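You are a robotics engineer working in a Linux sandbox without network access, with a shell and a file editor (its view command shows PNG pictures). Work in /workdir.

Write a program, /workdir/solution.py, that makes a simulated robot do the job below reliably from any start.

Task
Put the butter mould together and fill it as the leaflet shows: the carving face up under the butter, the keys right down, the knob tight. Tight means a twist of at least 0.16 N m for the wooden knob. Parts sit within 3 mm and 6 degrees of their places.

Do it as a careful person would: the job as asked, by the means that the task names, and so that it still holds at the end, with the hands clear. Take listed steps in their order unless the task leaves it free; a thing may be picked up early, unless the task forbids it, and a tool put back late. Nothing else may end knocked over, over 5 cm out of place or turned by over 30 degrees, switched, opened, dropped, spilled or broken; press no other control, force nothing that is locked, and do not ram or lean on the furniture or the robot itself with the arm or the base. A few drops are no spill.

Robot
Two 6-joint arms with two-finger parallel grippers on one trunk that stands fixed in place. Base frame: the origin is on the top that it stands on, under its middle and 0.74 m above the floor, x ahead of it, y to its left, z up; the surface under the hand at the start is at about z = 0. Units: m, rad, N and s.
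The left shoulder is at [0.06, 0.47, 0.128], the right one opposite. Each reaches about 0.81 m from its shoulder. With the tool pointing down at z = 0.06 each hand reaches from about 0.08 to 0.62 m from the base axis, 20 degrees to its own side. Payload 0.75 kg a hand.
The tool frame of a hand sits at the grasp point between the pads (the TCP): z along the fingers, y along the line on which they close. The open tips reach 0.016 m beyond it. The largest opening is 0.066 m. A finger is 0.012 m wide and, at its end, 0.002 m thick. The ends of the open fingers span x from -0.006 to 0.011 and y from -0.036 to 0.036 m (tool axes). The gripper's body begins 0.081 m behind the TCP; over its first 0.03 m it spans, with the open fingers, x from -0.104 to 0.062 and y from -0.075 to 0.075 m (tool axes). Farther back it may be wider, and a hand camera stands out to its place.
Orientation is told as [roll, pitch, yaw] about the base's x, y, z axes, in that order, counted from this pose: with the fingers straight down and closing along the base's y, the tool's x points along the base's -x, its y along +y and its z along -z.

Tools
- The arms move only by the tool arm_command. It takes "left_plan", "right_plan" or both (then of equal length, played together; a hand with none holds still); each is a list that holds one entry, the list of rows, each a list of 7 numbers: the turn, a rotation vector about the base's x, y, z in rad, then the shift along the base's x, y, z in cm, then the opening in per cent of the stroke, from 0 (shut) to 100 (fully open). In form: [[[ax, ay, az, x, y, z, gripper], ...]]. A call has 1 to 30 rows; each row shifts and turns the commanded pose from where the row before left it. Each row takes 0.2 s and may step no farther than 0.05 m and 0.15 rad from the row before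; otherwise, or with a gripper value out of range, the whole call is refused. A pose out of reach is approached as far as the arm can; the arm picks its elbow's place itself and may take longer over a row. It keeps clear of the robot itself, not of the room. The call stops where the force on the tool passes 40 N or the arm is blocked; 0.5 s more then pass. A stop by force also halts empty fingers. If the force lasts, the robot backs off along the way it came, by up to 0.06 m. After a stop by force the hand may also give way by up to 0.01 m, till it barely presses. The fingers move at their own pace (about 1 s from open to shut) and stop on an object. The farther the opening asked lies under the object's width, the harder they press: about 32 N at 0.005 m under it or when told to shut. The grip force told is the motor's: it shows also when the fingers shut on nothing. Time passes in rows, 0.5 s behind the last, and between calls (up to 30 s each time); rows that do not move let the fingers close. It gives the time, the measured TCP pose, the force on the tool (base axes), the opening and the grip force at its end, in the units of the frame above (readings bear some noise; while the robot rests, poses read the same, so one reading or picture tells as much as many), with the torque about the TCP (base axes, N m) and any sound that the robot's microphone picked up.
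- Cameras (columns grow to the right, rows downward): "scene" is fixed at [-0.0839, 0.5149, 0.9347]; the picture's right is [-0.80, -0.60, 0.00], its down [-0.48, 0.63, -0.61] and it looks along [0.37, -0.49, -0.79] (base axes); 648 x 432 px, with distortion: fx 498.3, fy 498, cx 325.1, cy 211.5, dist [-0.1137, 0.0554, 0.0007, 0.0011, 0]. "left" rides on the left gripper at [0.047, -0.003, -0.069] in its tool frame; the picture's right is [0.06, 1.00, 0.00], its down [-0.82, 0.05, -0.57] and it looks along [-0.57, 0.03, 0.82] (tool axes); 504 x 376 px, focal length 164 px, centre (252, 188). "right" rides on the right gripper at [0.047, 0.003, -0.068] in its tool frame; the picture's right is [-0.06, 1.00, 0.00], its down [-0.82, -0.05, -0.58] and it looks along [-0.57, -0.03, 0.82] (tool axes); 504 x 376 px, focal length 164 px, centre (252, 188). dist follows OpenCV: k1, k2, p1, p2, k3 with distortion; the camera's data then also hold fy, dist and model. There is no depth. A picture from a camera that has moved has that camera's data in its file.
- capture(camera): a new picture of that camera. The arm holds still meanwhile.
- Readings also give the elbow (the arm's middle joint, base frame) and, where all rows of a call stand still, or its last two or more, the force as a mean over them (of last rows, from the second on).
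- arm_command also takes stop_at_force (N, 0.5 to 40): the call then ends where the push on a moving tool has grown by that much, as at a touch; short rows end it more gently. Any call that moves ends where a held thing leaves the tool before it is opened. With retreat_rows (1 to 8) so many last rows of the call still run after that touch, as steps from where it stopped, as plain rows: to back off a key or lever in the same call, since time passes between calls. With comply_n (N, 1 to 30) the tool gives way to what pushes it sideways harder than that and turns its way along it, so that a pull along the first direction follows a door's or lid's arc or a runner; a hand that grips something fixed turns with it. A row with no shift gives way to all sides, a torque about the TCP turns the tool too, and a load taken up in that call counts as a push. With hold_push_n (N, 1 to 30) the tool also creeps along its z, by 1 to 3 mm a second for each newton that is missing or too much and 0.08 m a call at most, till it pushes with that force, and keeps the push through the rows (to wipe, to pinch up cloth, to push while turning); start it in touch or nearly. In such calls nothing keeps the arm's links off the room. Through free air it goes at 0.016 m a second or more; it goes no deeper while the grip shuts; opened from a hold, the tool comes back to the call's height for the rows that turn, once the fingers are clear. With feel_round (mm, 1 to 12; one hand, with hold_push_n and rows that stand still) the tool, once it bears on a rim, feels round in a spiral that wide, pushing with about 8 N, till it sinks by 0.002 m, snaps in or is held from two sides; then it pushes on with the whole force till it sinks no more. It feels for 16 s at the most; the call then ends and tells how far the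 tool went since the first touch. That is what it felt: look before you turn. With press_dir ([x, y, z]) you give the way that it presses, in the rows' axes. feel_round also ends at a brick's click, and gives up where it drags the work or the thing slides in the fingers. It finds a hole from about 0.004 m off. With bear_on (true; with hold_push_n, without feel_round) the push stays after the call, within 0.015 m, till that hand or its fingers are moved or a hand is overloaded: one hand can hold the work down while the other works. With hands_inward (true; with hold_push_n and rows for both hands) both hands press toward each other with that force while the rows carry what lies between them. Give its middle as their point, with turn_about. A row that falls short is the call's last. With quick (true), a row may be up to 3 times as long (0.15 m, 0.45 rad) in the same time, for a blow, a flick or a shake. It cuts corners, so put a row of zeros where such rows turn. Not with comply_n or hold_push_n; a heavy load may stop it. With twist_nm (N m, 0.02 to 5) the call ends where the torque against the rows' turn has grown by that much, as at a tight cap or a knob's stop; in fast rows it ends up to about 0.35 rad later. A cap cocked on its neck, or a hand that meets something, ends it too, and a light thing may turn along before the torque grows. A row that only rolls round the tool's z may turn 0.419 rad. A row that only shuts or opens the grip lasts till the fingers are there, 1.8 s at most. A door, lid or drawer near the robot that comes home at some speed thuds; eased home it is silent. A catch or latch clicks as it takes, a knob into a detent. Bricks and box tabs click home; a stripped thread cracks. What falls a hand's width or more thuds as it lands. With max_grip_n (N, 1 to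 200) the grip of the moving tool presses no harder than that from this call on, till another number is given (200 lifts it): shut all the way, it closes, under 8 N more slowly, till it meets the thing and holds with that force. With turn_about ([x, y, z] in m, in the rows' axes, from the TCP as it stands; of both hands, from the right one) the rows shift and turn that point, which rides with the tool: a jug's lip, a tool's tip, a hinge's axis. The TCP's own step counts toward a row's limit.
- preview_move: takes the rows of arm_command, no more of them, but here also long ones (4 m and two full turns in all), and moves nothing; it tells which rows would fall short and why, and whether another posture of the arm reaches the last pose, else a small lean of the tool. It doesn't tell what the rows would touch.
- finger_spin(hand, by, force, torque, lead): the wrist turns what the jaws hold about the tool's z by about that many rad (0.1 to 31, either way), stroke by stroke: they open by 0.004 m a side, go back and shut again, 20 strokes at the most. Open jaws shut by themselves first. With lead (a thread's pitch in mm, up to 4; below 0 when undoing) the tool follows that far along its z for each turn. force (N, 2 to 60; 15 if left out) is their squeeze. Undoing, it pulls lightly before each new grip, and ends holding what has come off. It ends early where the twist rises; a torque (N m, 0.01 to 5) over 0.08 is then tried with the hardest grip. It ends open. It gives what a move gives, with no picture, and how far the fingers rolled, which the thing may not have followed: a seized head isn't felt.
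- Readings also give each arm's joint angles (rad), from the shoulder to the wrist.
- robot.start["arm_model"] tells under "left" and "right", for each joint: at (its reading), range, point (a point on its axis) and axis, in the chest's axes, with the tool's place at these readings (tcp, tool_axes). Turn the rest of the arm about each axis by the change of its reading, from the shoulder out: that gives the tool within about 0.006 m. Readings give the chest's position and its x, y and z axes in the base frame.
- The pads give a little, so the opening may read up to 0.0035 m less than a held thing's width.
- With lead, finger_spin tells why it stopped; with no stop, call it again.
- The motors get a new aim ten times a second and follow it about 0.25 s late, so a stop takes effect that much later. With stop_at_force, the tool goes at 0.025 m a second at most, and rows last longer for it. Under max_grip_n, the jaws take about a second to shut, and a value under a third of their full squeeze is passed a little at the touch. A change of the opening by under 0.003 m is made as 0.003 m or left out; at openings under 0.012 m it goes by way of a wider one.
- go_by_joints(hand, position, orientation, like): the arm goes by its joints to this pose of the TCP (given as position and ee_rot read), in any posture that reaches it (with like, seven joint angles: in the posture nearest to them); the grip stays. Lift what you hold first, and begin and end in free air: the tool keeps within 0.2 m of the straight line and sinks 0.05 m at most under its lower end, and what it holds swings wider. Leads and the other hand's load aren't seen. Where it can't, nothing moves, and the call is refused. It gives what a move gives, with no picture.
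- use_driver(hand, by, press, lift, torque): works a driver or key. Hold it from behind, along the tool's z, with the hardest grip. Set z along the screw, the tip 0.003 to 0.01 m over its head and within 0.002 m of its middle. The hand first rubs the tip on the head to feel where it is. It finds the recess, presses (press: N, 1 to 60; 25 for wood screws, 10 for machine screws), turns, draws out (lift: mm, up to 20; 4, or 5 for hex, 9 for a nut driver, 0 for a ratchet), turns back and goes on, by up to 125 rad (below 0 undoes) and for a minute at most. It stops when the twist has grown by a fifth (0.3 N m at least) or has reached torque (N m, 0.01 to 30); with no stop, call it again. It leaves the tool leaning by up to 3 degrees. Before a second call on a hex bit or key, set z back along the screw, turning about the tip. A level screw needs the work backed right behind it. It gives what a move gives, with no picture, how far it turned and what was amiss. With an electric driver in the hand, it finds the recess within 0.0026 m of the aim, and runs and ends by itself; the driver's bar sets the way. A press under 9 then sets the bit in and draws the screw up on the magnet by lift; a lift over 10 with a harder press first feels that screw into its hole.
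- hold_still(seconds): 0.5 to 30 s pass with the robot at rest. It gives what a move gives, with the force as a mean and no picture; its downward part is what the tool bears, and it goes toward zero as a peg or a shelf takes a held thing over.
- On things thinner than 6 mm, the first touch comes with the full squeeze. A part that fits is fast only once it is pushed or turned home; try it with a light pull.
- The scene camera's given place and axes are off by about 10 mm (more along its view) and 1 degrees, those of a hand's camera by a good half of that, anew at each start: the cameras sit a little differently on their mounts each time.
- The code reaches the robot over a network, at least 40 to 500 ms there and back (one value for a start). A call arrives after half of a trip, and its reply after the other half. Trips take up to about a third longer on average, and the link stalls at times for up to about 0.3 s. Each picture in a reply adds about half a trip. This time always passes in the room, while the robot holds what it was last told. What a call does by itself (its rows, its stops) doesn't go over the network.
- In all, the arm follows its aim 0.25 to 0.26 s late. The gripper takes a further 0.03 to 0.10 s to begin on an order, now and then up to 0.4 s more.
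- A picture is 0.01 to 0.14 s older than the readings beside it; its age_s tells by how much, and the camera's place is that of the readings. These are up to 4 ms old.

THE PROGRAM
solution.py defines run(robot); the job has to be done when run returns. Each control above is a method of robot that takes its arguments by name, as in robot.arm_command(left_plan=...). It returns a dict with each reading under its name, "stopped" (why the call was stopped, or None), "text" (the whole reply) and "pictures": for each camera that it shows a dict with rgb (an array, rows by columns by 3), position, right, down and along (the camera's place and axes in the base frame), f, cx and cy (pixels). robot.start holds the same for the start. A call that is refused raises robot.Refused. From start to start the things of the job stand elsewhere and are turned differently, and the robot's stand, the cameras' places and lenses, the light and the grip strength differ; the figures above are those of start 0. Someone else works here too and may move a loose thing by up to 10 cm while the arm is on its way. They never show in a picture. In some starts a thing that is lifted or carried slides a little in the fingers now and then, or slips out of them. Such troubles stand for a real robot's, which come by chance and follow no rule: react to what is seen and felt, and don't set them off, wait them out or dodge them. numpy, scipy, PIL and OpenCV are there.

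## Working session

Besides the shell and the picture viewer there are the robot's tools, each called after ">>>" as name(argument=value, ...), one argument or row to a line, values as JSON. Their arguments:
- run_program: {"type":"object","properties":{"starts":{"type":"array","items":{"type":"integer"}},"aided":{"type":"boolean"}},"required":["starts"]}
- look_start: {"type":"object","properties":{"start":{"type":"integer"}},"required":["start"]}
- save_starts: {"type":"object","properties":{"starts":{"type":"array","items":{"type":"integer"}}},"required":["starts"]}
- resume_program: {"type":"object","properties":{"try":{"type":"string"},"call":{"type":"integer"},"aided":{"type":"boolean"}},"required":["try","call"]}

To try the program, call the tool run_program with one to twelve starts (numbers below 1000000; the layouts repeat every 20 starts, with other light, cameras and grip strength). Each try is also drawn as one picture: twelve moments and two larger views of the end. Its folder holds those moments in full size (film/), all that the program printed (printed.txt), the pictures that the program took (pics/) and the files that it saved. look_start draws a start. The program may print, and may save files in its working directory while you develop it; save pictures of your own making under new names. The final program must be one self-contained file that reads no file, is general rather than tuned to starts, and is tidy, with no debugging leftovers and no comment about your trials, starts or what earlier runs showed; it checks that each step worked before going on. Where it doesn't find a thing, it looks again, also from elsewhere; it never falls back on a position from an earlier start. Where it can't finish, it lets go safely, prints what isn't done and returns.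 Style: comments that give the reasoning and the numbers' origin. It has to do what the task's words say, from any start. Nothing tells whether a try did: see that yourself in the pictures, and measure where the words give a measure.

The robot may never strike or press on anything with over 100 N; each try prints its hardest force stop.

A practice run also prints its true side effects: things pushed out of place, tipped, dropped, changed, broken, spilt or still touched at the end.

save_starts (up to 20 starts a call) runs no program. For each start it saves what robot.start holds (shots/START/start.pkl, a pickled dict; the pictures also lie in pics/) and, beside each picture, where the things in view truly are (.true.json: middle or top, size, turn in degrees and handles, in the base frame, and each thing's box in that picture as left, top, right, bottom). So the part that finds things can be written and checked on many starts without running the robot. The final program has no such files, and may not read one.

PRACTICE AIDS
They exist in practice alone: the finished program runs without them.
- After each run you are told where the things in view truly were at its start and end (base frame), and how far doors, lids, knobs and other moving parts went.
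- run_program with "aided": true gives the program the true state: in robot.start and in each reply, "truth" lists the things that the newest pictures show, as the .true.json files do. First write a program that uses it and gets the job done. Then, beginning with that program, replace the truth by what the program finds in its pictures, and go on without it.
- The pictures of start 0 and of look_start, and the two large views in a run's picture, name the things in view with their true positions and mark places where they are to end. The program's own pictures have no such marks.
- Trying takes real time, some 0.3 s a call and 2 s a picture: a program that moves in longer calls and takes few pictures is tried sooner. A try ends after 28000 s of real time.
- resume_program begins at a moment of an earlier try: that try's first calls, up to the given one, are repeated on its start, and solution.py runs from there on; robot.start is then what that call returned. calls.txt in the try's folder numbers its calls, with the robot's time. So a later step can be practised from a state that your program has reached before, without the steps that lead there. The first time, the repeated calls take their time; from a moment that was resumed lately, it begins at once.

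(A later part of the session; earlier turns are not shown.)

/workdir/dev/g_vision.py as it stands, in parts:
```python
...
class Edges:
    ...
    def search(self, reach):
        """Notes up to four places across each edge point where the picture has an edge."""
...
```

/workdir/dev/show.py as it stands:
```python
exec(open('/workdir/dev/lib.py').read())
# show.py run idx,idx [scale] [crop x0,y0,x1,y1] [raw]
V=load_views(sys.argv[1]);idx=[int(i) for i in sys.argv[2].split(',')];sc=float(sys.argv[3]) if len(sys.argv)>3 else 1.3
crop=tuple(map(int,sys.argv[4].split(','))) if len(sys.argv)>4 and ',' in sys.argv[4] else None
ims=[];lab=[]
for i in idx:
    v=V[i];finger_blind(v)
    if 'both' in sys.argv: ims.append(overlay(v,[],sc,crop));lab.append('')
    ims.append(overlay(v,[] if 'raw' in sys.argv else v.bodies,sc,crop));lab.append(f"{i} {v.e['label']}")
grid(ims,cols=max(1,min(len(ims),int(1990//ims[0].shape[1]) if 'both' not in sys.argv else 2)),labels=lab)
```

```bash
cd /workdir; cat > dev/lg.py <<'EOF'
import sys,glob,re
# lg.py run step[,step] [maxlines] : compact log of steps
f=(glob.glob(f'/workdir/runs/{sys.argv[1]}/log.txt')+glob.glob(f'/workdir/runs/{sys.argv[1]}*/log.txt'))[0];steps=sys.argv[2].split(',');on=False;out=[]
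for l in open(f).read().split('\n'):
    m=re.search(r'===== (\d+)',l)
    if m: on=m.group(1) in steps
    if on:
        l=re.sub(r'\[(\d+) \d+s\]',r'\1',l);l=re.sub(r' +',' ',l).replace('[ ','[').replace(' ]',']')
        l=re.sub(r'(-?\d+\.\d)\d',r'\1',l) if 'fine' not in sys.argv else l
        if 'left [' in l and 'all' not in sys.argv: l=l[:l.index(' left [')]
        if l.startswith(' ') and out and not l.startswith(' File'): out[-1]+=' |'+l
        else: out.append(l)
a=[x for x in sys.argv[3:] if ':' in x]
if a: i,j=a[0].split(':');out=out[int(i) if i else None:int(j) if j else None]
if 'looks' in sys.argv: out=[l for l in out if ' move ' not in l and ' travel ' not in l]
print('\n'.join(l[:260] for l in out))
EOF
python3 dev/lg.py 021_start1 1,2,3,4,5 :135
```

```text
44 ===== 1 far end board
44 plan left end board 0.2 0 z [0. -0.2 -0.9] x [-0. 0.9 -0.2]
44 plan left end board 0.2 0 z [0. -0.2 -0.9] x [-0. 0.9 -0.2]
44 plan left end board 0.2 0 z [0. -0.2 -0.9] x [-0. 0.9 -0.2]
45 travel l off [2.4 -2.5 2.5] [-0.5 -0.5 -0.1] q2 2.0 F [-3.7, 0.8, 0.3]
46 look#19 0.8 | end board 0.8 at [-33.1 235.3 -12.2] [-0.0 -0.1 0.0]
47 move l off [0.5 -1.1 1.6] [-0.2 -0.1 -0.0] q2 2.1 F [0.2, 0.0, 3.3]
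48 look#20 0.8 | end board 0.8 at [-33.2 235.1 -12.4] [-0.0 -0.1 0.0]
49 move l off [0.1 -0.0 0.6] [-0.1 -0.1 0.1] q2 2.1 F [0.7, 0.5, 2.9]
50 grip 0 -> 0.051 25.6
51 move l off [-1.2 0.7 -2.3] [0.4 0.2 0.0] q2 2.1 F [0.8, 0.5, -7.0]
52 look#21 0.8 | load 0.8 at [-35. 235.7 21.0] [-0.0 0.1 0.1] tips [0.0 0.4 57.9] [-14.6 -0.0 0.0]
53 travel l off [-1.6 -0.5 -1.7] [0.2 -0.1 -0.0] q2 0.8 F [-8.5, 12.3, -2.9]
54 look#22 0.7 | load 0.8 at [-1.5 -58.9 20.4] [1.5 -0.0 -0.0] tips [0.1 0.9 58.1] [-15.8 -0.1 0.0]
55 move l off [-0.0 1.1 -3.0] [0.2 0.3 0.1] q2 0.9 F [9.1, -15.6, -0.5]
56 look#23 0.7 | load 0.8 at [-0.4 -56.6 4.1] [-1.0 0.4 0.1] tips [-0. 0.1 58.2] [-14.6 -0.3 0.1]
57 move l off [-0.6 1.2 0.1] [0.2 0.0 0.1] q2 0.9 F [-6.9, 12.8, -3.1]
58 move l off [0.2 -0.2 1.2] [0.0 -0.1 0.3] q2 0.9 F [0.2, -0.6, 2.9]
59 look#24 0.7 | load 0.7 at [0.4 -60.3 -6.0] [0.0 -0.2 0.4] tips [-0. 0. 58.3] [-14.7 -0.1 0.1]
59 entered [0. 0. 0.]
60 move l off [0.6 -1.6 3.7] [0.0 -0.2 0.5] q2 0.9 F [3.8, -6.0, 4.0]
61 look#25 0.7 | load 0.7 at [0.4 -59.3 -7.4] [1.3 -0.2 0.1] tips [-0. 0.4 58.5] [-16.1 -0.2 0.2]
62 grip 0.051 -> 0.051 0.0
63 move l off [1.0 -0.2 -0.8] [0.3 0.2 -0.0] q2 0.9 F [0.2, -1.8, -4.1]
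64 look#26 0.7 | end board 0.8 at [0.2 -58.6 -7.7] [-0.0 -0.2 0.2]
64 ===== 2 near end board
64 plan left end board 0.1 0 z [0. -0.1 -0.9] x [-0. 0.9 -0.1]
64 plan left end board 0.1 0 z [0. -0.1 -0.9] x [-0. 0.9 -0.1]
65 travel l off [-0.3 -0.2 1.1] [0.0 -0.1 0.1] q2 1.8 F [1.3, -1.0, 2.9]
66 look#27 0.8 | end board 0.8 at [-33.1 165.2 -12.1] [0.1 -0.3 0.1]
67 move l off [1.3 0.7 0.4] [-0.1 -0.0 0.1] q2 1.9 F [1.0, -1.0, 3.6]
68 look#28 0.8 | end board 0.8 at [-33.3 165.1 -12.2] [0.2 -0.2 0.1]
69 move l off [0.6 -0.1 0.8] [-0.0 -0.0 -0.0] q2 1.9 F [1.4, -0.5, 4.0]
70 grip 0 -> 0.051 25.5
71 move l off [-1.6 0.8 -1.6] [0.4 0.1 -0.2] q2 1.8 F [0.5, -0.3, -5.1]
72 look#29 0.7 | load 0.8 at [-34.5 165.2 21.6] [0.0 -0.0 -0.0] tips [0.0 -0.3 57.7] [-9.5 -0.3 0.0]
73 travel l off [-1.1 -1.0 1.7] [0.2 -0.1 -0.0] q2 1.4 F [-1.8, 1.6, 1.0]
74 look#30 0.8 | load 0.7 at [-0.8 57.2 23.4] [0.7 -0.4 -0.2] tips [0.1 -0.3 57.8] [-9.7 -0.1 0.0]
75 move l off [-0.0 -1.0 -1.0] [-0.0 0.0 0.0] q2 1.4 F [0.9, -0.3, 2.7]
76 look#31 0.8 | load 0.8 at [-0.0 59.2 6.0] [0.3 0.2 0.1] tips [0.0 -0.0 57.8] [-10.6 -0.2 0.0]
77 move l off [-1.1 1.4 -4.1] [0.3 0.2 0.1] q2 1.4 F [8.4, -9.2, -2.2]
78 move l off [-0.7 -2.0 6.6] [-0.6 -0.1 0.3] q2 1.5 F [-1.0, 0.3, 13.8]
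79 look#32 0.8 | load 0.8 at [-1.5 60.3 0.2] [2.0 0.1 0.4] tips [0.1 -0.8 57.1] [-13.2 -0.6 -0.0]
80 move l off [-1.9 -1.5 -2.1] [0.4 0.2 0.2] q2 1.5 F [6.0, -9.6, -0.5]
81 move l off [-0.0 -2.3 0.4] [-0.1 -0.2 0.0] q2 1.5 F [1.3, -1.7, 3.0]
82 look#33 0.8 | load 0.7 at [0.4 59.2 -6.4] [0.5 -0.1 0.1] tips [0.2 -0.9 57.0] [-14.1 -0.7 -0.1]
82 entered [0. 0. 0.]
83 move l off [0.4 -1.6 3.2] [-0.4 -0.2 0.0] q2 1.5 F [3.2, -6.3, 3.0]
84 look#34 0.7 | load 0.7 at [0.6 59.6 -7.6] [0.9 -0.1 0.] tips [0.1 -0.5 57.2] [-15.5 -0.8 -0.0]
85 grip 0.052 -> 0.052 0.1
86 move l off [0.2 0.1 -1.6] [0.4 0.2 -0.0] q2 1.5 F [1.5, -0.5, -5.0]
87 look#35 0.8 | end board 0.8 at [0.4 58.8 -8.] [-0.1 -0.2 -0.0]
87 ===== 3 carved block
87 plan left carved block 2.0 3.11592653589793 z [0. 0. -1.] x [-0. 1. 0.]
89 travel l off [-0.8 1.0 0.3] [0.1 0.1 0.0] q2 1.5 F [-1.7, 0.7, 1.8]
90 look#36 0.8 | carved block 0.8 at [118.4 262.4 -12.0] [-0.0 -0.3 -66.4]
91 move l off [0.2 -1.8 -0.1] [-0.2 -0.1 -0.1] q2 1.6 F [1.9, 0.1, 3.6]
92 look#37 0.8 | carved block 0.8 at [118.4 261.8 -12.1] [-0.1 -0.1 -66.4]
93 move l off [1.6 -1.5 0.3] [-0.1 -0.1 -0.0] q2 1.6 F [1.4, -0.1, 3.9]
94 grip 0 -> 0.04 25.4
95 move l off [-0.7 -1.0 -2.4] [0.1 0.4 0.0] q2 1.5 F [-0.2, 0.8, -5.6]
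96 look#38 0.7 | load 0.7 at [118.4 259.0 21.0] [-0.5 0.9 -66.2] tips [0.1 -1.6 4.6] [-0.5 0.5 -0.1]
98 travel l off [1.2 -3.5 2.3] [-0.4 -0.4 0.1] q2 1.3 F [-2.3, 3.9, 0.2]
99 look#39 0.7 | load 0.8 at [0.4 -5.5 94.2] [-22.9 0.4 -0.3] tips [0.1 -1.4 4.4] [0.0 -0.3 -0.1]
100 move l off [0.5 -0.8 1.1] [0.0 -0.2 0.0] q2 1.4 F [1.4, -1.1, 3.7]
101 look#40 0.7 | load 0.6 at [0.3 -2.6 49.5] [-21.8 -1.0 0.4] tips [0.0 -1.4 4.5] [-0.2 0.7 -0.1]
102 move l off [-0.1 -1.5 0.4] [-0.0 -0.1 0.2] q2 1.4 F [0.1, -1.8, 3.8]
103 look#41 0.7 | load 0.3 at [0.6 -3.6 22.7] [-21.7 -0.4 0.3] tips [0.2 -0.9 4.0] [-0.4 0.6 -0.2]
104 move l off [-0.0 -0.3 -1.3] [0.1 -0.1 0.2] q2 1.2 F [-6.3, 9.1, -0.9]
105 look#42 0.7 | load 0.4 at [-0.7 -2.4 11.3] [-11.3 0.1 -0.0] tips [0.1 -0.8 4.4] [-0.0 0.6 -0.0]
106 move l off [0.1 -1.3 2.5] [-0.3 -0.3 0.2] q2 1.0 F [-5.8, 8.5, 1.2]
107 look#43 0.7 | load 0.8 at [-0.3 -0.8 0.5] [-0.1 -0.1 0.0] tips [0.1 -1.3 4.2] [-0.0 0.4 -0.0]
108 grip 0.04 -> 0.04 0.1
109 move l off [-0.2 -0.2 -4.6] [0.4 0.2 -0.0] q2 0.9 F [-0.8, 0.0, -5.5]
110 look#44 0.7 | carved block 0.8 at [-0.3 -1.2 1.6] [0.2 -0.0 0.0]
110 ===== 4 front side board
110 plan left side board 1.0 0 z [0. -0.5 -0.8] x [-0. -0.8 0.5]
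110 plan left side board 1.0 0 z [0. -0.5 -0.8] x [-0. -0.8 0.5]
110 plan left side board 1.0 0 z [0. -0.5 -0.8] x [-0. -0.8 0.5]
112 travel l off [0.6 0.0 -1.3] [0.1 -0.0 0.5] q2 2.4 F [-1.8, 0.4, 3.6]
113 look#45 0.8 | side board 0.8 at [-73.7 365.7 -12.1] [-0.1 0.6 -0.0]
114 move l off [0.4 0.4 -0.9] [0.3 -0.2 0.2] q2 2.4 F [-0.6, 1.1, 4.2]
115 look#46 0.7 | side board 0.8 at [-73.4 365.1 -11.2] [0.2 0.7 -0.4]
116 move l off [1.4 -0.8 -0.2] [-0.1 -0.2 0.5] q2 2.5 F [0.1, 2.1, 3.8]
117 grip 0 -> 0.013 25.9
118 move l off [-0.3 -0.8 -1.7] [0.2 0.1 -0.0] q2 2.4 F [0.5, -0.4, -6.6]
119 look#47 0.8 | load 0.8 at [-71.7 365.6 21.1] [-0.8 0.8 -0.0] tips [-0.2 -1.8 46.7] [-28.7 -0.1 0.1]
121 travel l off [0.0 -2.4 -0.2] [-0.0 -0.3 0.1] q2 1.1 F [-3.6, 4.2, -0.3]
122 look#48 0.8 | load 0.8 at [81. -0.8 25.9] [-0.3 -0.0 -4.0] tips [0.0 -2.0 47.5] [-28.4 -0.4 -0.0] | end board 0.8 at [0.0 -58.8 -7.7] [0.0 -0.3 0.1] | end board 0.6 at [0.0 59.2 -7.9] [-0.3 0.3 -0.6]
123 move l off [-0.6 -1.3 -0.4] [-0. 0.0 0.2] q2 1.2 F [1.0, -1.3, 3.5]
124 look#49 0.7 | load 0.8 at [80.7 -0.5 6.5] [-0.0 -0.1 -4.1] tips [0.1 -2.0 46.9] [-28.3 -0.4 -0.1] | end board 0.8 at [0.3 -59.1 -7.6] [-0.0 -0.7 0.2] | end board 0.4 at [0. 59.1 -7.9] [-0.4 0.2 -0.3]
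125 move l off [0.5 -2.4 3.6] [-0.5 -0.3 0.1] q2 1.2 F [0.9, -1.7, 8.2]
126 look#50 0.6 | load 0.8 at [82.0 -0.1 0.0] [-1.2 -0.2 -4.4] tips [0.1 -2.5 46.8] [-27.6 -0.5 0.0] | end board 0.8 at [0.1 -57.7 -7.5] [-0.0 -0.5 0.2] | end board 0.4 at [0.1 59.2 -8.] [-0.2 0.2 -1.4]
127 move l off [1.5 -1.7 3.4] [-0.5 -0.2 0.2] q2 1.2 F [-7.4, 8.3, 1.7]
128 move l off [4.2 -1.2 3.3] [-0.5 -0.8 0.4] q2 1.2 F [10.6, -8.7, 1.7]
129 look#51 0.7 | load 0.8 at [73.0 -0.1 1.5] [-0.3 -0.7 -3.7] tips [0.1 -2.2 46.0] [-27.9 -0.4 -0.2] | end board 0.8 at [-0.8 -58.7 -7.1] [0.0 -0.3 0.2] | end board 0.5 at [-0.0 59.1 -8.0] [-0.0 -1.3 0.3]
130 move l off [-2.5 -2.6 5.0] [-0.4 -0.0 0.2] q2 1.2 F [-9.5, 8.6, 3.2]
131 move l off [5.1 -1.2 4.9] [-0.6 -0.6 0.7] q2 1.2 F [11.2, -9.0, 1.2]
132 look#52 0.6 | load 0.8 at [72.4 2.0 0.5] [-0.6 -0.6 -3.2] tips [0.2 -2.4 46.5] [-27.7 -0.3 -0.5] | end board 0.8 at [-0.7 -57.6 -7.3] [-1.6 -0.4 0.5] | end board 0.5 at [-0.0 59.5 -7.9] [-1. -1.6 0.0]
133 move l off [-1.3 -2.5 3.9] [-0.4 -0.1 0.0] q2 1.2 F [-9.0, 7.6, 1.5]
134 move l off [2.6 -1.9 3.9] [-0.7 -0.5 0.1] q2 1.3 F [9.7, -8.4, 2.1]
135 look#53 0.7 | load 0.8 at [70.2 2.9 0.7] [-0.5 -0.6 -4.5] tips [0.1 -2.3 46.5] [-27.9 -0.4 -0.2] | end board 0.8 at [-0.3 -57.5 -7.6] [0.1 -0.6 0.5] | end board 0.6 at [-0.4 59.8 -7.7] [-2.1 -1.2 -1.0]
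135 entered [0. 0. 0.]
136 move l off [-0.5 -1.1 4.5] [-0.1 -0.2 0.0] q2 1.2 F [-9.4, 10.1, 3.7]
137 move l off [3.8 -0.9 4.3] [-0.5 -0.6 0.4] q2 1.3 F [10.0, -7.5, 0.6]
138 look#54 0.7 | load 0.8 at [62.5 0.0 0.4] [-0.5 -0.4 -3.5] tips [0.1 -2.0 46.3] [-28.2 -0.5 -0.1] | end board 0.8 at [-0.2 -58.9 -7.2] [0.7 -0.5 -0.3] | end board 0.5 at [-0.3 58.6 -8.0] [0.7 -1.0 0.3]
138 entered [0. 0. 0.]
139 move l off [2.5 -0.6 3.9] [-0.3 -0.3 0.2] q2 1.3 F [9.7, -8.7, 0.2]
140 look#55 0.6 | load 0.8 at [54.2 0.2 -0.3] [-1.4 -0.3 0.4] tips [0.2 -2.8 46.7] [-27.2 -0.4 -0.2] | end board 0.8 at [-0.2 -59.3 -7.5] [-0.0 -0.4 -0.2] | end board 0.6 at [-0.3 58.8 -7.9] [0.1 -0.9 -0.8]
141 move l off [3. 0.0 3.1] [-0.4 -0.2 0.6] q2 1.4 F [6.5, -5.7, -0.9]
142 look#56 0.7 | load 0.8 at [46.2 0.9 0.8] [-0.4 0.0 0.6] tips [0.0 -2.7 45.4] [-27.3 -0.5 -0.5] | end board 0.8 at [-0.1 -59.2 -7.3] [1.0 -0.3 -0.3] | end board 0.4 at [-0.3 58.6 -8.1] [0.5 -0.7 -0.6]
143 move l off [3.7 0.0 4.3] [-0.5 -0.4 0.5] q2 1.4 F [4.8, -2.0, -1.8]
144 look#57 0.7 | load 0.8 at [39.9 0.8 1.3] [-0.3 -0.8 0.3] tips [0.1 -2.9 45.8] [-27.1 -0.6 -0.1] | end board 0.8 at [-0.4 -59.2 -7.3] [1.6 -0.5 -0.3] | end board 0.7 at [-0.3 58.8 -8.0] [0.4 -1.0 -0.3]
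145 move l off [7.2 0.0 5.0] [-0.5 -0.9 0.5] q2 1.4 F [6.3, -1.6, 6.0]
146 look#58 0.7 | load 0.8 at [39.4 0.7 0.8] [-0.8 -0.8 0.3] tips [0.1 -3.0 46.1] [-27.0 -0.6 0.] | end board 0.8 at [-0.5 -59.2 -7.5] [1.5 -0.3 -0.3] | end board 0.6 at [-0.2 58.7 -8.0] [0.3 -0.9 -0.3]
147 grip 0.012 -> 0.015 0.5
148 move l off [-0.2 0.3 0.1] [-0.0 -0. 0.0] q2 1.4 F [5.8, -7.1, -1.7]
149 look#59 0.7 | side board 0.8 at [35.9 -0.4 0.8] [0.8 1.9 0.2]
149 ===== 5 back side board
149 plan left side board 1.0 0 z [0. -0.5 -0.8] x [-0. -0.8 0.5]
149 plan left side board 1.0 0 z [0. -0.5 -0.8] x [-0. -0.8 0.5]
150 travel l off [-0.2 -0.4 0.1] [-0.1 -0.0 -0.0] q2 2.1 F [-0.1, 0.3, 3.3]
151 look#60 0.8 | side board 0.8 at [11.9 365.4 -11.5] [-0.3 0.2 0.]
152 move l off [2.5 -0.2 -0.6] [-0. -0.3 0.1] q2 2.2 F [1.1, 1.0, 3.6]
153 look#61 0.8 | side board 0.8 at [12.2 365.6 -11.3] [-0.4 0.1 0.0]
154 move l off [1.1 -0.8 -1.1] [0. -0.2 0.1] q2 2.2 F [0.5, 1.0, 2.9]
155 grip 0 -> 0.016 26.2
156 move l off [-0.6 -0.1 -4.1] [0.0 0.3 -0.1] q2 2.1 F [1.8, -0.2, -6.9]
157 look#62 0.8 | load 0.8 at [12.2 366. 17.7] [1.5 0.8 -0.6] tips [0.0 -0.6 47.4] [-31.9 -0.4 0.3]
158 travel l off [0.7 -0.8 2.5] [-0.5 -0.2 -0.2] q2 1.8 F [-3.6, 5.3, -0.8]
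159 look#63 0.7 | load 0.8 at [-80.6 -1.8 29.7] [0.0 -0.4 4.] tips [-0.1 -0.7 46.2] [-31.8 -0.1 0.4] | end board 0.7 at [0.1 -59.3 -8.2] [0.7 0.0 -0.3] | end board 0.5 at [0.0 58.7 -8.0] [0.3 0.1 -0.3]
160 move l off [0.8 -0.9 0.7] [-0.0 -0.0 0.1] q2 1.8 F [1.9, -1.3, 3.4]
161 look#64 0.7 | load 0.8 at [-82.2 -0.6 5.6] [-3.6 -0.0 4.9] tips [0.0 -3.6 46.9] [-28.2 -0.2 -0.2] | end board 0.7 at [-0.1 -58.8 -8.7] [0.6 -0.1 -0.5] | end board 0.5 at [0.0 59.0 -7.9] [0.3 0.1 0.1]
162 move l off [0.8 0.1 1.2] [-0.2 -0.2 -0.1] q2 1.8 F [-3.4, 8.1, 0.9]
163 look#65 0.6 | load 0.8 at [-81.0 0.1 -2.3] [-1.3 -0.2 4.] tips [-0.0 -4.1 46.6] [-27.6 -0.2 0.0] | end board 0.8 at [-0. -58.8 -8.9] [0.2 -0.3 -0.3] | end board 0.3 at [-0.1 59.0 -8.0] [0.0 -0.0 0.0]
```

```bash
cd /workdir && python3 dev/lg.py 021_start15 2 10:
```

```text
72 look#29 0.7 | load 0.8 at [-33.9 165.6 25.1] [0.2 0.0 0.4] tips [-0.2 -1.2 57.8] [-14.9 -0.0 -0.1]
73 travel l off [0.0 0.2 3.0] [0.0 -0.1 -0.1] q2 1.6 F [-1.3, 1.7, 0.9]
74 look#30 0.7 | load 0.3 at [0.1 60.5 26.5] [1.1 -0.6 0.4] tips [0.1 -2.5 56.1] [-15.6 0.5 -0.7]
75 move l off [0.1 1.2 0.6] [-0. -0.0 0.4] q2 1.7 F [0.2, 0.3, 5.4]
76 look#31 0.7 | load 0.3 at [0.2 60.5 5.7] [0.1 0.3 0.9] tips [-0.1 -1.7 58.1] [-16.1 0.0 -1.3]
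77 move l off [-0.0 0.7 0.7] [0.1 0.1 0.4] q2 1.7 F [3.5, -1.7, 5.4]
78 move l off [0.2 -6.1 11.5] [-1.5 -0.6 0.2] q2 1.7 F [2.1, -3.4, 18.1]
79 look#32 0.7 | load 0.3 at [-0.2 48.8 3.4] [-3.8 0.4 0.1] tips [-0.8 -2.5 59.1] [-13.6 -0.9 -1.3]
80 move l off [-1.0 0.6 -0.2] [0.0 0.1 -0.1] q2 1.7 F [-1.9, 0.2, -5.0]
81 move l off [0.0 -5.3 10.5] [-1.1 -0.3 0.4] q2 1.7 F [0.1, -0.9, 15.6]
82 look#33 0.7 | load 0.3 at [-0.9 59.1 5.1] [-1.6 -0.0 -0.1] tips [-0.4 -2.6 57.7] [-13.2 -1.2 -0.8]
83 move l off [-0.2 0.7 1.1] [0.1 0.0 -0.2] q2 1.7 F [-5.0, 5.9, -2.8]
84 move l off [0.4 -5.6 10.2] [-1.1 -0.5 0.2] q2 1.7 F [0.3, -2.1, 13.9]
85 look#34 0.7 | load 0.3 at [0.6 63.1 6.1] [2.7 -0.5 0.8] tips [-0.5 -5.0 55.0] [-16.8 -1.2 -1.1]
86 move l off [-0.0 -1.7 0.9] [0.0 -0.3 -0.0] q2 1.7 F [6.3, -5.9, 0.1]
87 move l off [0.6 -8.6 10.8] [-1.7 -0.5 0.7] q2 1.7 F [2.6, -5.5, 15.9]
88 look#35 0.7 | load 0.3 at [0.7 58.4 4.6] [0.4 -1.6 -0.6] tips [0.0 -4.0 54.7] [-19.3 -0.3 0.3]
89 move l off [-1.2 0.3 0.7] [0.1 0.0 0.0] q2 1.8 F [4.7, -6.2, -2.7]
90 move l off [-2.3 -6.0 8.9] [-1.3 -0.1 0.5] q2 1.8 F [-0.8, -1.6, 11.6]
91 look#36 0.6 | load 0.3 at [-2.2 60.4 3.1] [0.0 0.3 0.5] tips [-0.7 -3.0 53.7] [-20.7 -0.9 0.3]
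92 move l off [-0.4 1.2 -1.0] [0.0 0.0 0.0] q2 1.8 F [5.2, -6.5, -2.7]
93 move l off [0.6 -4.4 7.5] [-1.1 -0.4 0.8] q2 1.8 F [1.8, -2.2, 10.6]
94 look#37 0.7 | load 0.3 at [2.7 64.5 1.6] [1.9 -0.7 0.1] tips [-1.2 -3.8 53.1] [-23.7 -0.6 1.2]
95 move l off [-3.4 1.6 0.2] [0.2 0.0 -0.1] q2 1.8 F [6.9, -5.9, -2.4]
96 move l off [-3.6 -2.1 6.4] [-0.6 0.2 0.4] q2 1.8 F [-4.6, 0.5, 8.8]
97 look#38 0.7 | load 0.3 at [-4.5 64.9 0.4] [0.4 0.1 -0.2] tips [-0.0 -5.5 51.7] [-24.9 -0.6 1.9]
98 move l off [-1.0 1.3 1.7] [0.2 -0.0 -0.1] q2 1.8 F [-6.0, 4.0, -0.3]
99 move l off [-0.4 -2.5 5.5] [-0.5 -0.2 0.3] q2 1.8 F [0.0, 0.0, 7.3]
100 look#39 0.7 | load 0.2 at [2.7 61.6 0.4] [-0.2 -0.5 0.2] tips [-0.1 -6.5 50.5] [-25.2 -0.4 2.1]
101 move l off [-2.3 0.8 -1.4] [0.4 0.3 0.1] q2 1.8 F [0.2, 0.3, -6.1]
102 move l off [-2.7 -3.3 4.4] [-0.5 0.0 0.5] q2 1.8 F [0.5, -2.7, 9.0]
103 look#40 0.7 | load 0.3 at [-2.1 59.7 -1.3] [-0.9 0.8 -0.5] tips [-0.0 -7.8 48.9] [-25.0 -1.2 3.0]
104 move l off [-0.3 1.5 0.4] [0.2 0.0 0.0] q2 1.8 F [1.9, -2.2, -3.7]
105 move l off [0.2 -1.2 3.8] [-0.3 -0.0 0.4] q2 1.8 F [0.1, -0.7, 7.0]
106 look#41 0.6 | load 0.3 at [2.3 62.5 -5.0] [3.1 0.1 -0.1] tips [0.1 -6.1 51.0] [-28.4 -1.4 3.7]
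106 entered [0. 0. 0.]
107 move l off [0.8 -2.1 6.3] [-0.8 -0.5 0.6] q2 1.9 F [5.2, -4.5, 4.2]
108 look#42 0.6 | load 0.2 at [3.3 59.2 -4.0] [-1.0 0.3 -0.1] tips [-0.7 -6.1 50.6] [-28.2 -2.4 4.3]
109 grip 0.05 -> 0.051 0.1
110 move l off [-0.9 1.0 0.2] [0.2 0.0 -0.0] q2 1.9 F [0.2, -1.9, -5.2]
111 look#43 0.7 | end board 0.2 at [0.0 57.7 -5.7] [1.3 0.3 -0.4]
```

```bash
cd /workdir && sed -i 's/l=re.sub(r.(-?\\d+\\.\\d)\\d.,r.\\1.,l) if/l=re.sub(r"-?\\d+\\.\\d\\d+",lambda m:m.group(0) if m.string[m.end():m.end()+3] in (" at"," le") else f"{float(m.group(0)):.1f}",l) if/' dev/lg.py && grep -n "fine" dev/lg.py && python3 dev/lg.py 021_start1 5 17:36 && python3 dev/show.py 021_start1 48,53,58,63,64,67 1.3
```

```text
9:        l=re.sub(r"-?\d+\.\d\d+",lambda m:m.group(0) if m.string[m.end():m.end()+3] in (" at"," le") else f"{float(m.group(0)):.1f}",l) if 'fine' not in sys.argv else l
164 move l off [-0.4 -0.7 0.8] [-0.1 -0.3 0.1] q2 1.8 F [-4.1, 7.6, 0.3]
165 move l off [-4.9 -1.6 0.9] [-0.2 0.3 -0.4] q2 1.8 F [-6.4, 6.3, 1.9]
166 look#66 0.74 | load 0.86 at [-73.3 -2.6 -1.3] [-0.8 0.3 3.5] tips [-0.1 -4.5 46.4] [-27.1 -0.3 0.4] | end board 0.79 at [0.6 -60.0 -8.4] [0.6 -0.2 -0.2] | end board 0.16 at [0.0 58.9 -8.0] [0.2 0.1 -0.2]
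167 move l off [1.1 -1.9 1.7] [-0.6 -0.2 0.2] q2 1.8 F [4.7, -9.0, -1.1]
168 move l off [-4.8 -2.6 1.8] [-0.5 0.2 -0.6] q2 1.8 F [-7.5, 7.8, 1.4]
169 look#67 0.70 | load 0.86 at [-73.0 -3.0 -1.4] [-0.8 0.2 3.7] tips [-0.1 -4.8 46.3] [-26.8 -0.3 0.5] | end board 0.81 at [0.6 -60.2 -8.2] [0.8 0.2 -0.0] | end board 0.20 at [0.1 58.8 -8.] [0.3 0.2 -0.3]
170 move l off [1.5 -0.7 1.7] [-0.5 -0.4 0.2] q2 1.8 F [5.5, -8.4, 0.4]
171 move l off [-5.8 -2.5 1.7] [-0.6 0.1 -0.3] q2 1.8 F [-7.1, 8.2, 2.7]
172 look#68 0.71 | load 0.86 at [-73.5 -2.5 -1.7] [-0.9 0.1 4.0] tips [-0.1 -4.9 46.5] [-26.6 -0.4 0.6] | end board 0.82 at [0.4 -60.2 -8.3] [0.8 -0.0 -0.1] | end board 0.30 at [0.2 58.6 -8.0] [0.8 0.5 -0.7]
173 move l off [0.2 -1.6 1.6] [-0.3 -0.3 0.0] q2 1.8 F [6.1, -8.2, -0.4]
174 move l off [-4.7 -3.1 1.5] [-0.4 0.1 -0.9] q2 1.8 F [-7.6, 6.7, 1.9]
175 look#69 0.70 | load 0.86 at [-72.6 -2.6 -1.5] [-0.7 0.1 3.4] tips [-0.1 -5.1 46.4] [-26.4 -0.4 0.8] | end board 0.79 at [0.6 -60.1 -8.2] [1.0 0.3 0.1] | end board 0.20 at [0.1 58.8 -8.0] [0.3 0.2 -0.3]
176 move l off [2.2 -0.7 1.7] [-0.5 -0.5 -0.1] q2 1.8 F [5.7, -8.7, 0.0]
177 move l off [-4.8 -3.8 1.4] [-0.6 -0.1 -0.8] q2 1.8 F [-9.7, 8.4, 2.9]
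178 look#70 0.73 | load 0.88 at [-72.4 -2.7 -0.7] [-1.0 -0.1 3.4] tips [-0.1 -5.5 46.3] [-25.9 -0.4 0.9] | end board 0.82 at [0.8 -59.7 -7.5] [1.6 0.2 0.1] | end board 0.23 at [0.1 58.9 -8.] [0.2 0.1 -0.1]
179 move l off [3.1 -0.9 2.5] [-0.5 -0.5 -0.1] q2 1.8 F [6.0, -8.3, 0.2]
180 move l off [-5.3 -3.5 2.6] [-0.7 0.0 -0.7] q2 1.8 F [-7.5, 7.6, 3.6]
181 look#71 0.70 | load 0.85 at [-73.0 -2.6 -0.9] [-0.7 0.1 3.7] tips [-0.1 -5.4 46.2] [-26.0 -0.4 0.9] | end board 0.81 at [0.7 -60.0 -7.8] [1.1 0.2 0.1] | end board 0.25 at [0.1 58.9 -8.] [0.1 0.1 -0.1]
182 move l off [2.5 -1.6 2.0] [-0.6 -0.4 0.1] q2 1.8 F [5.7, -8.9, 1.5]
```

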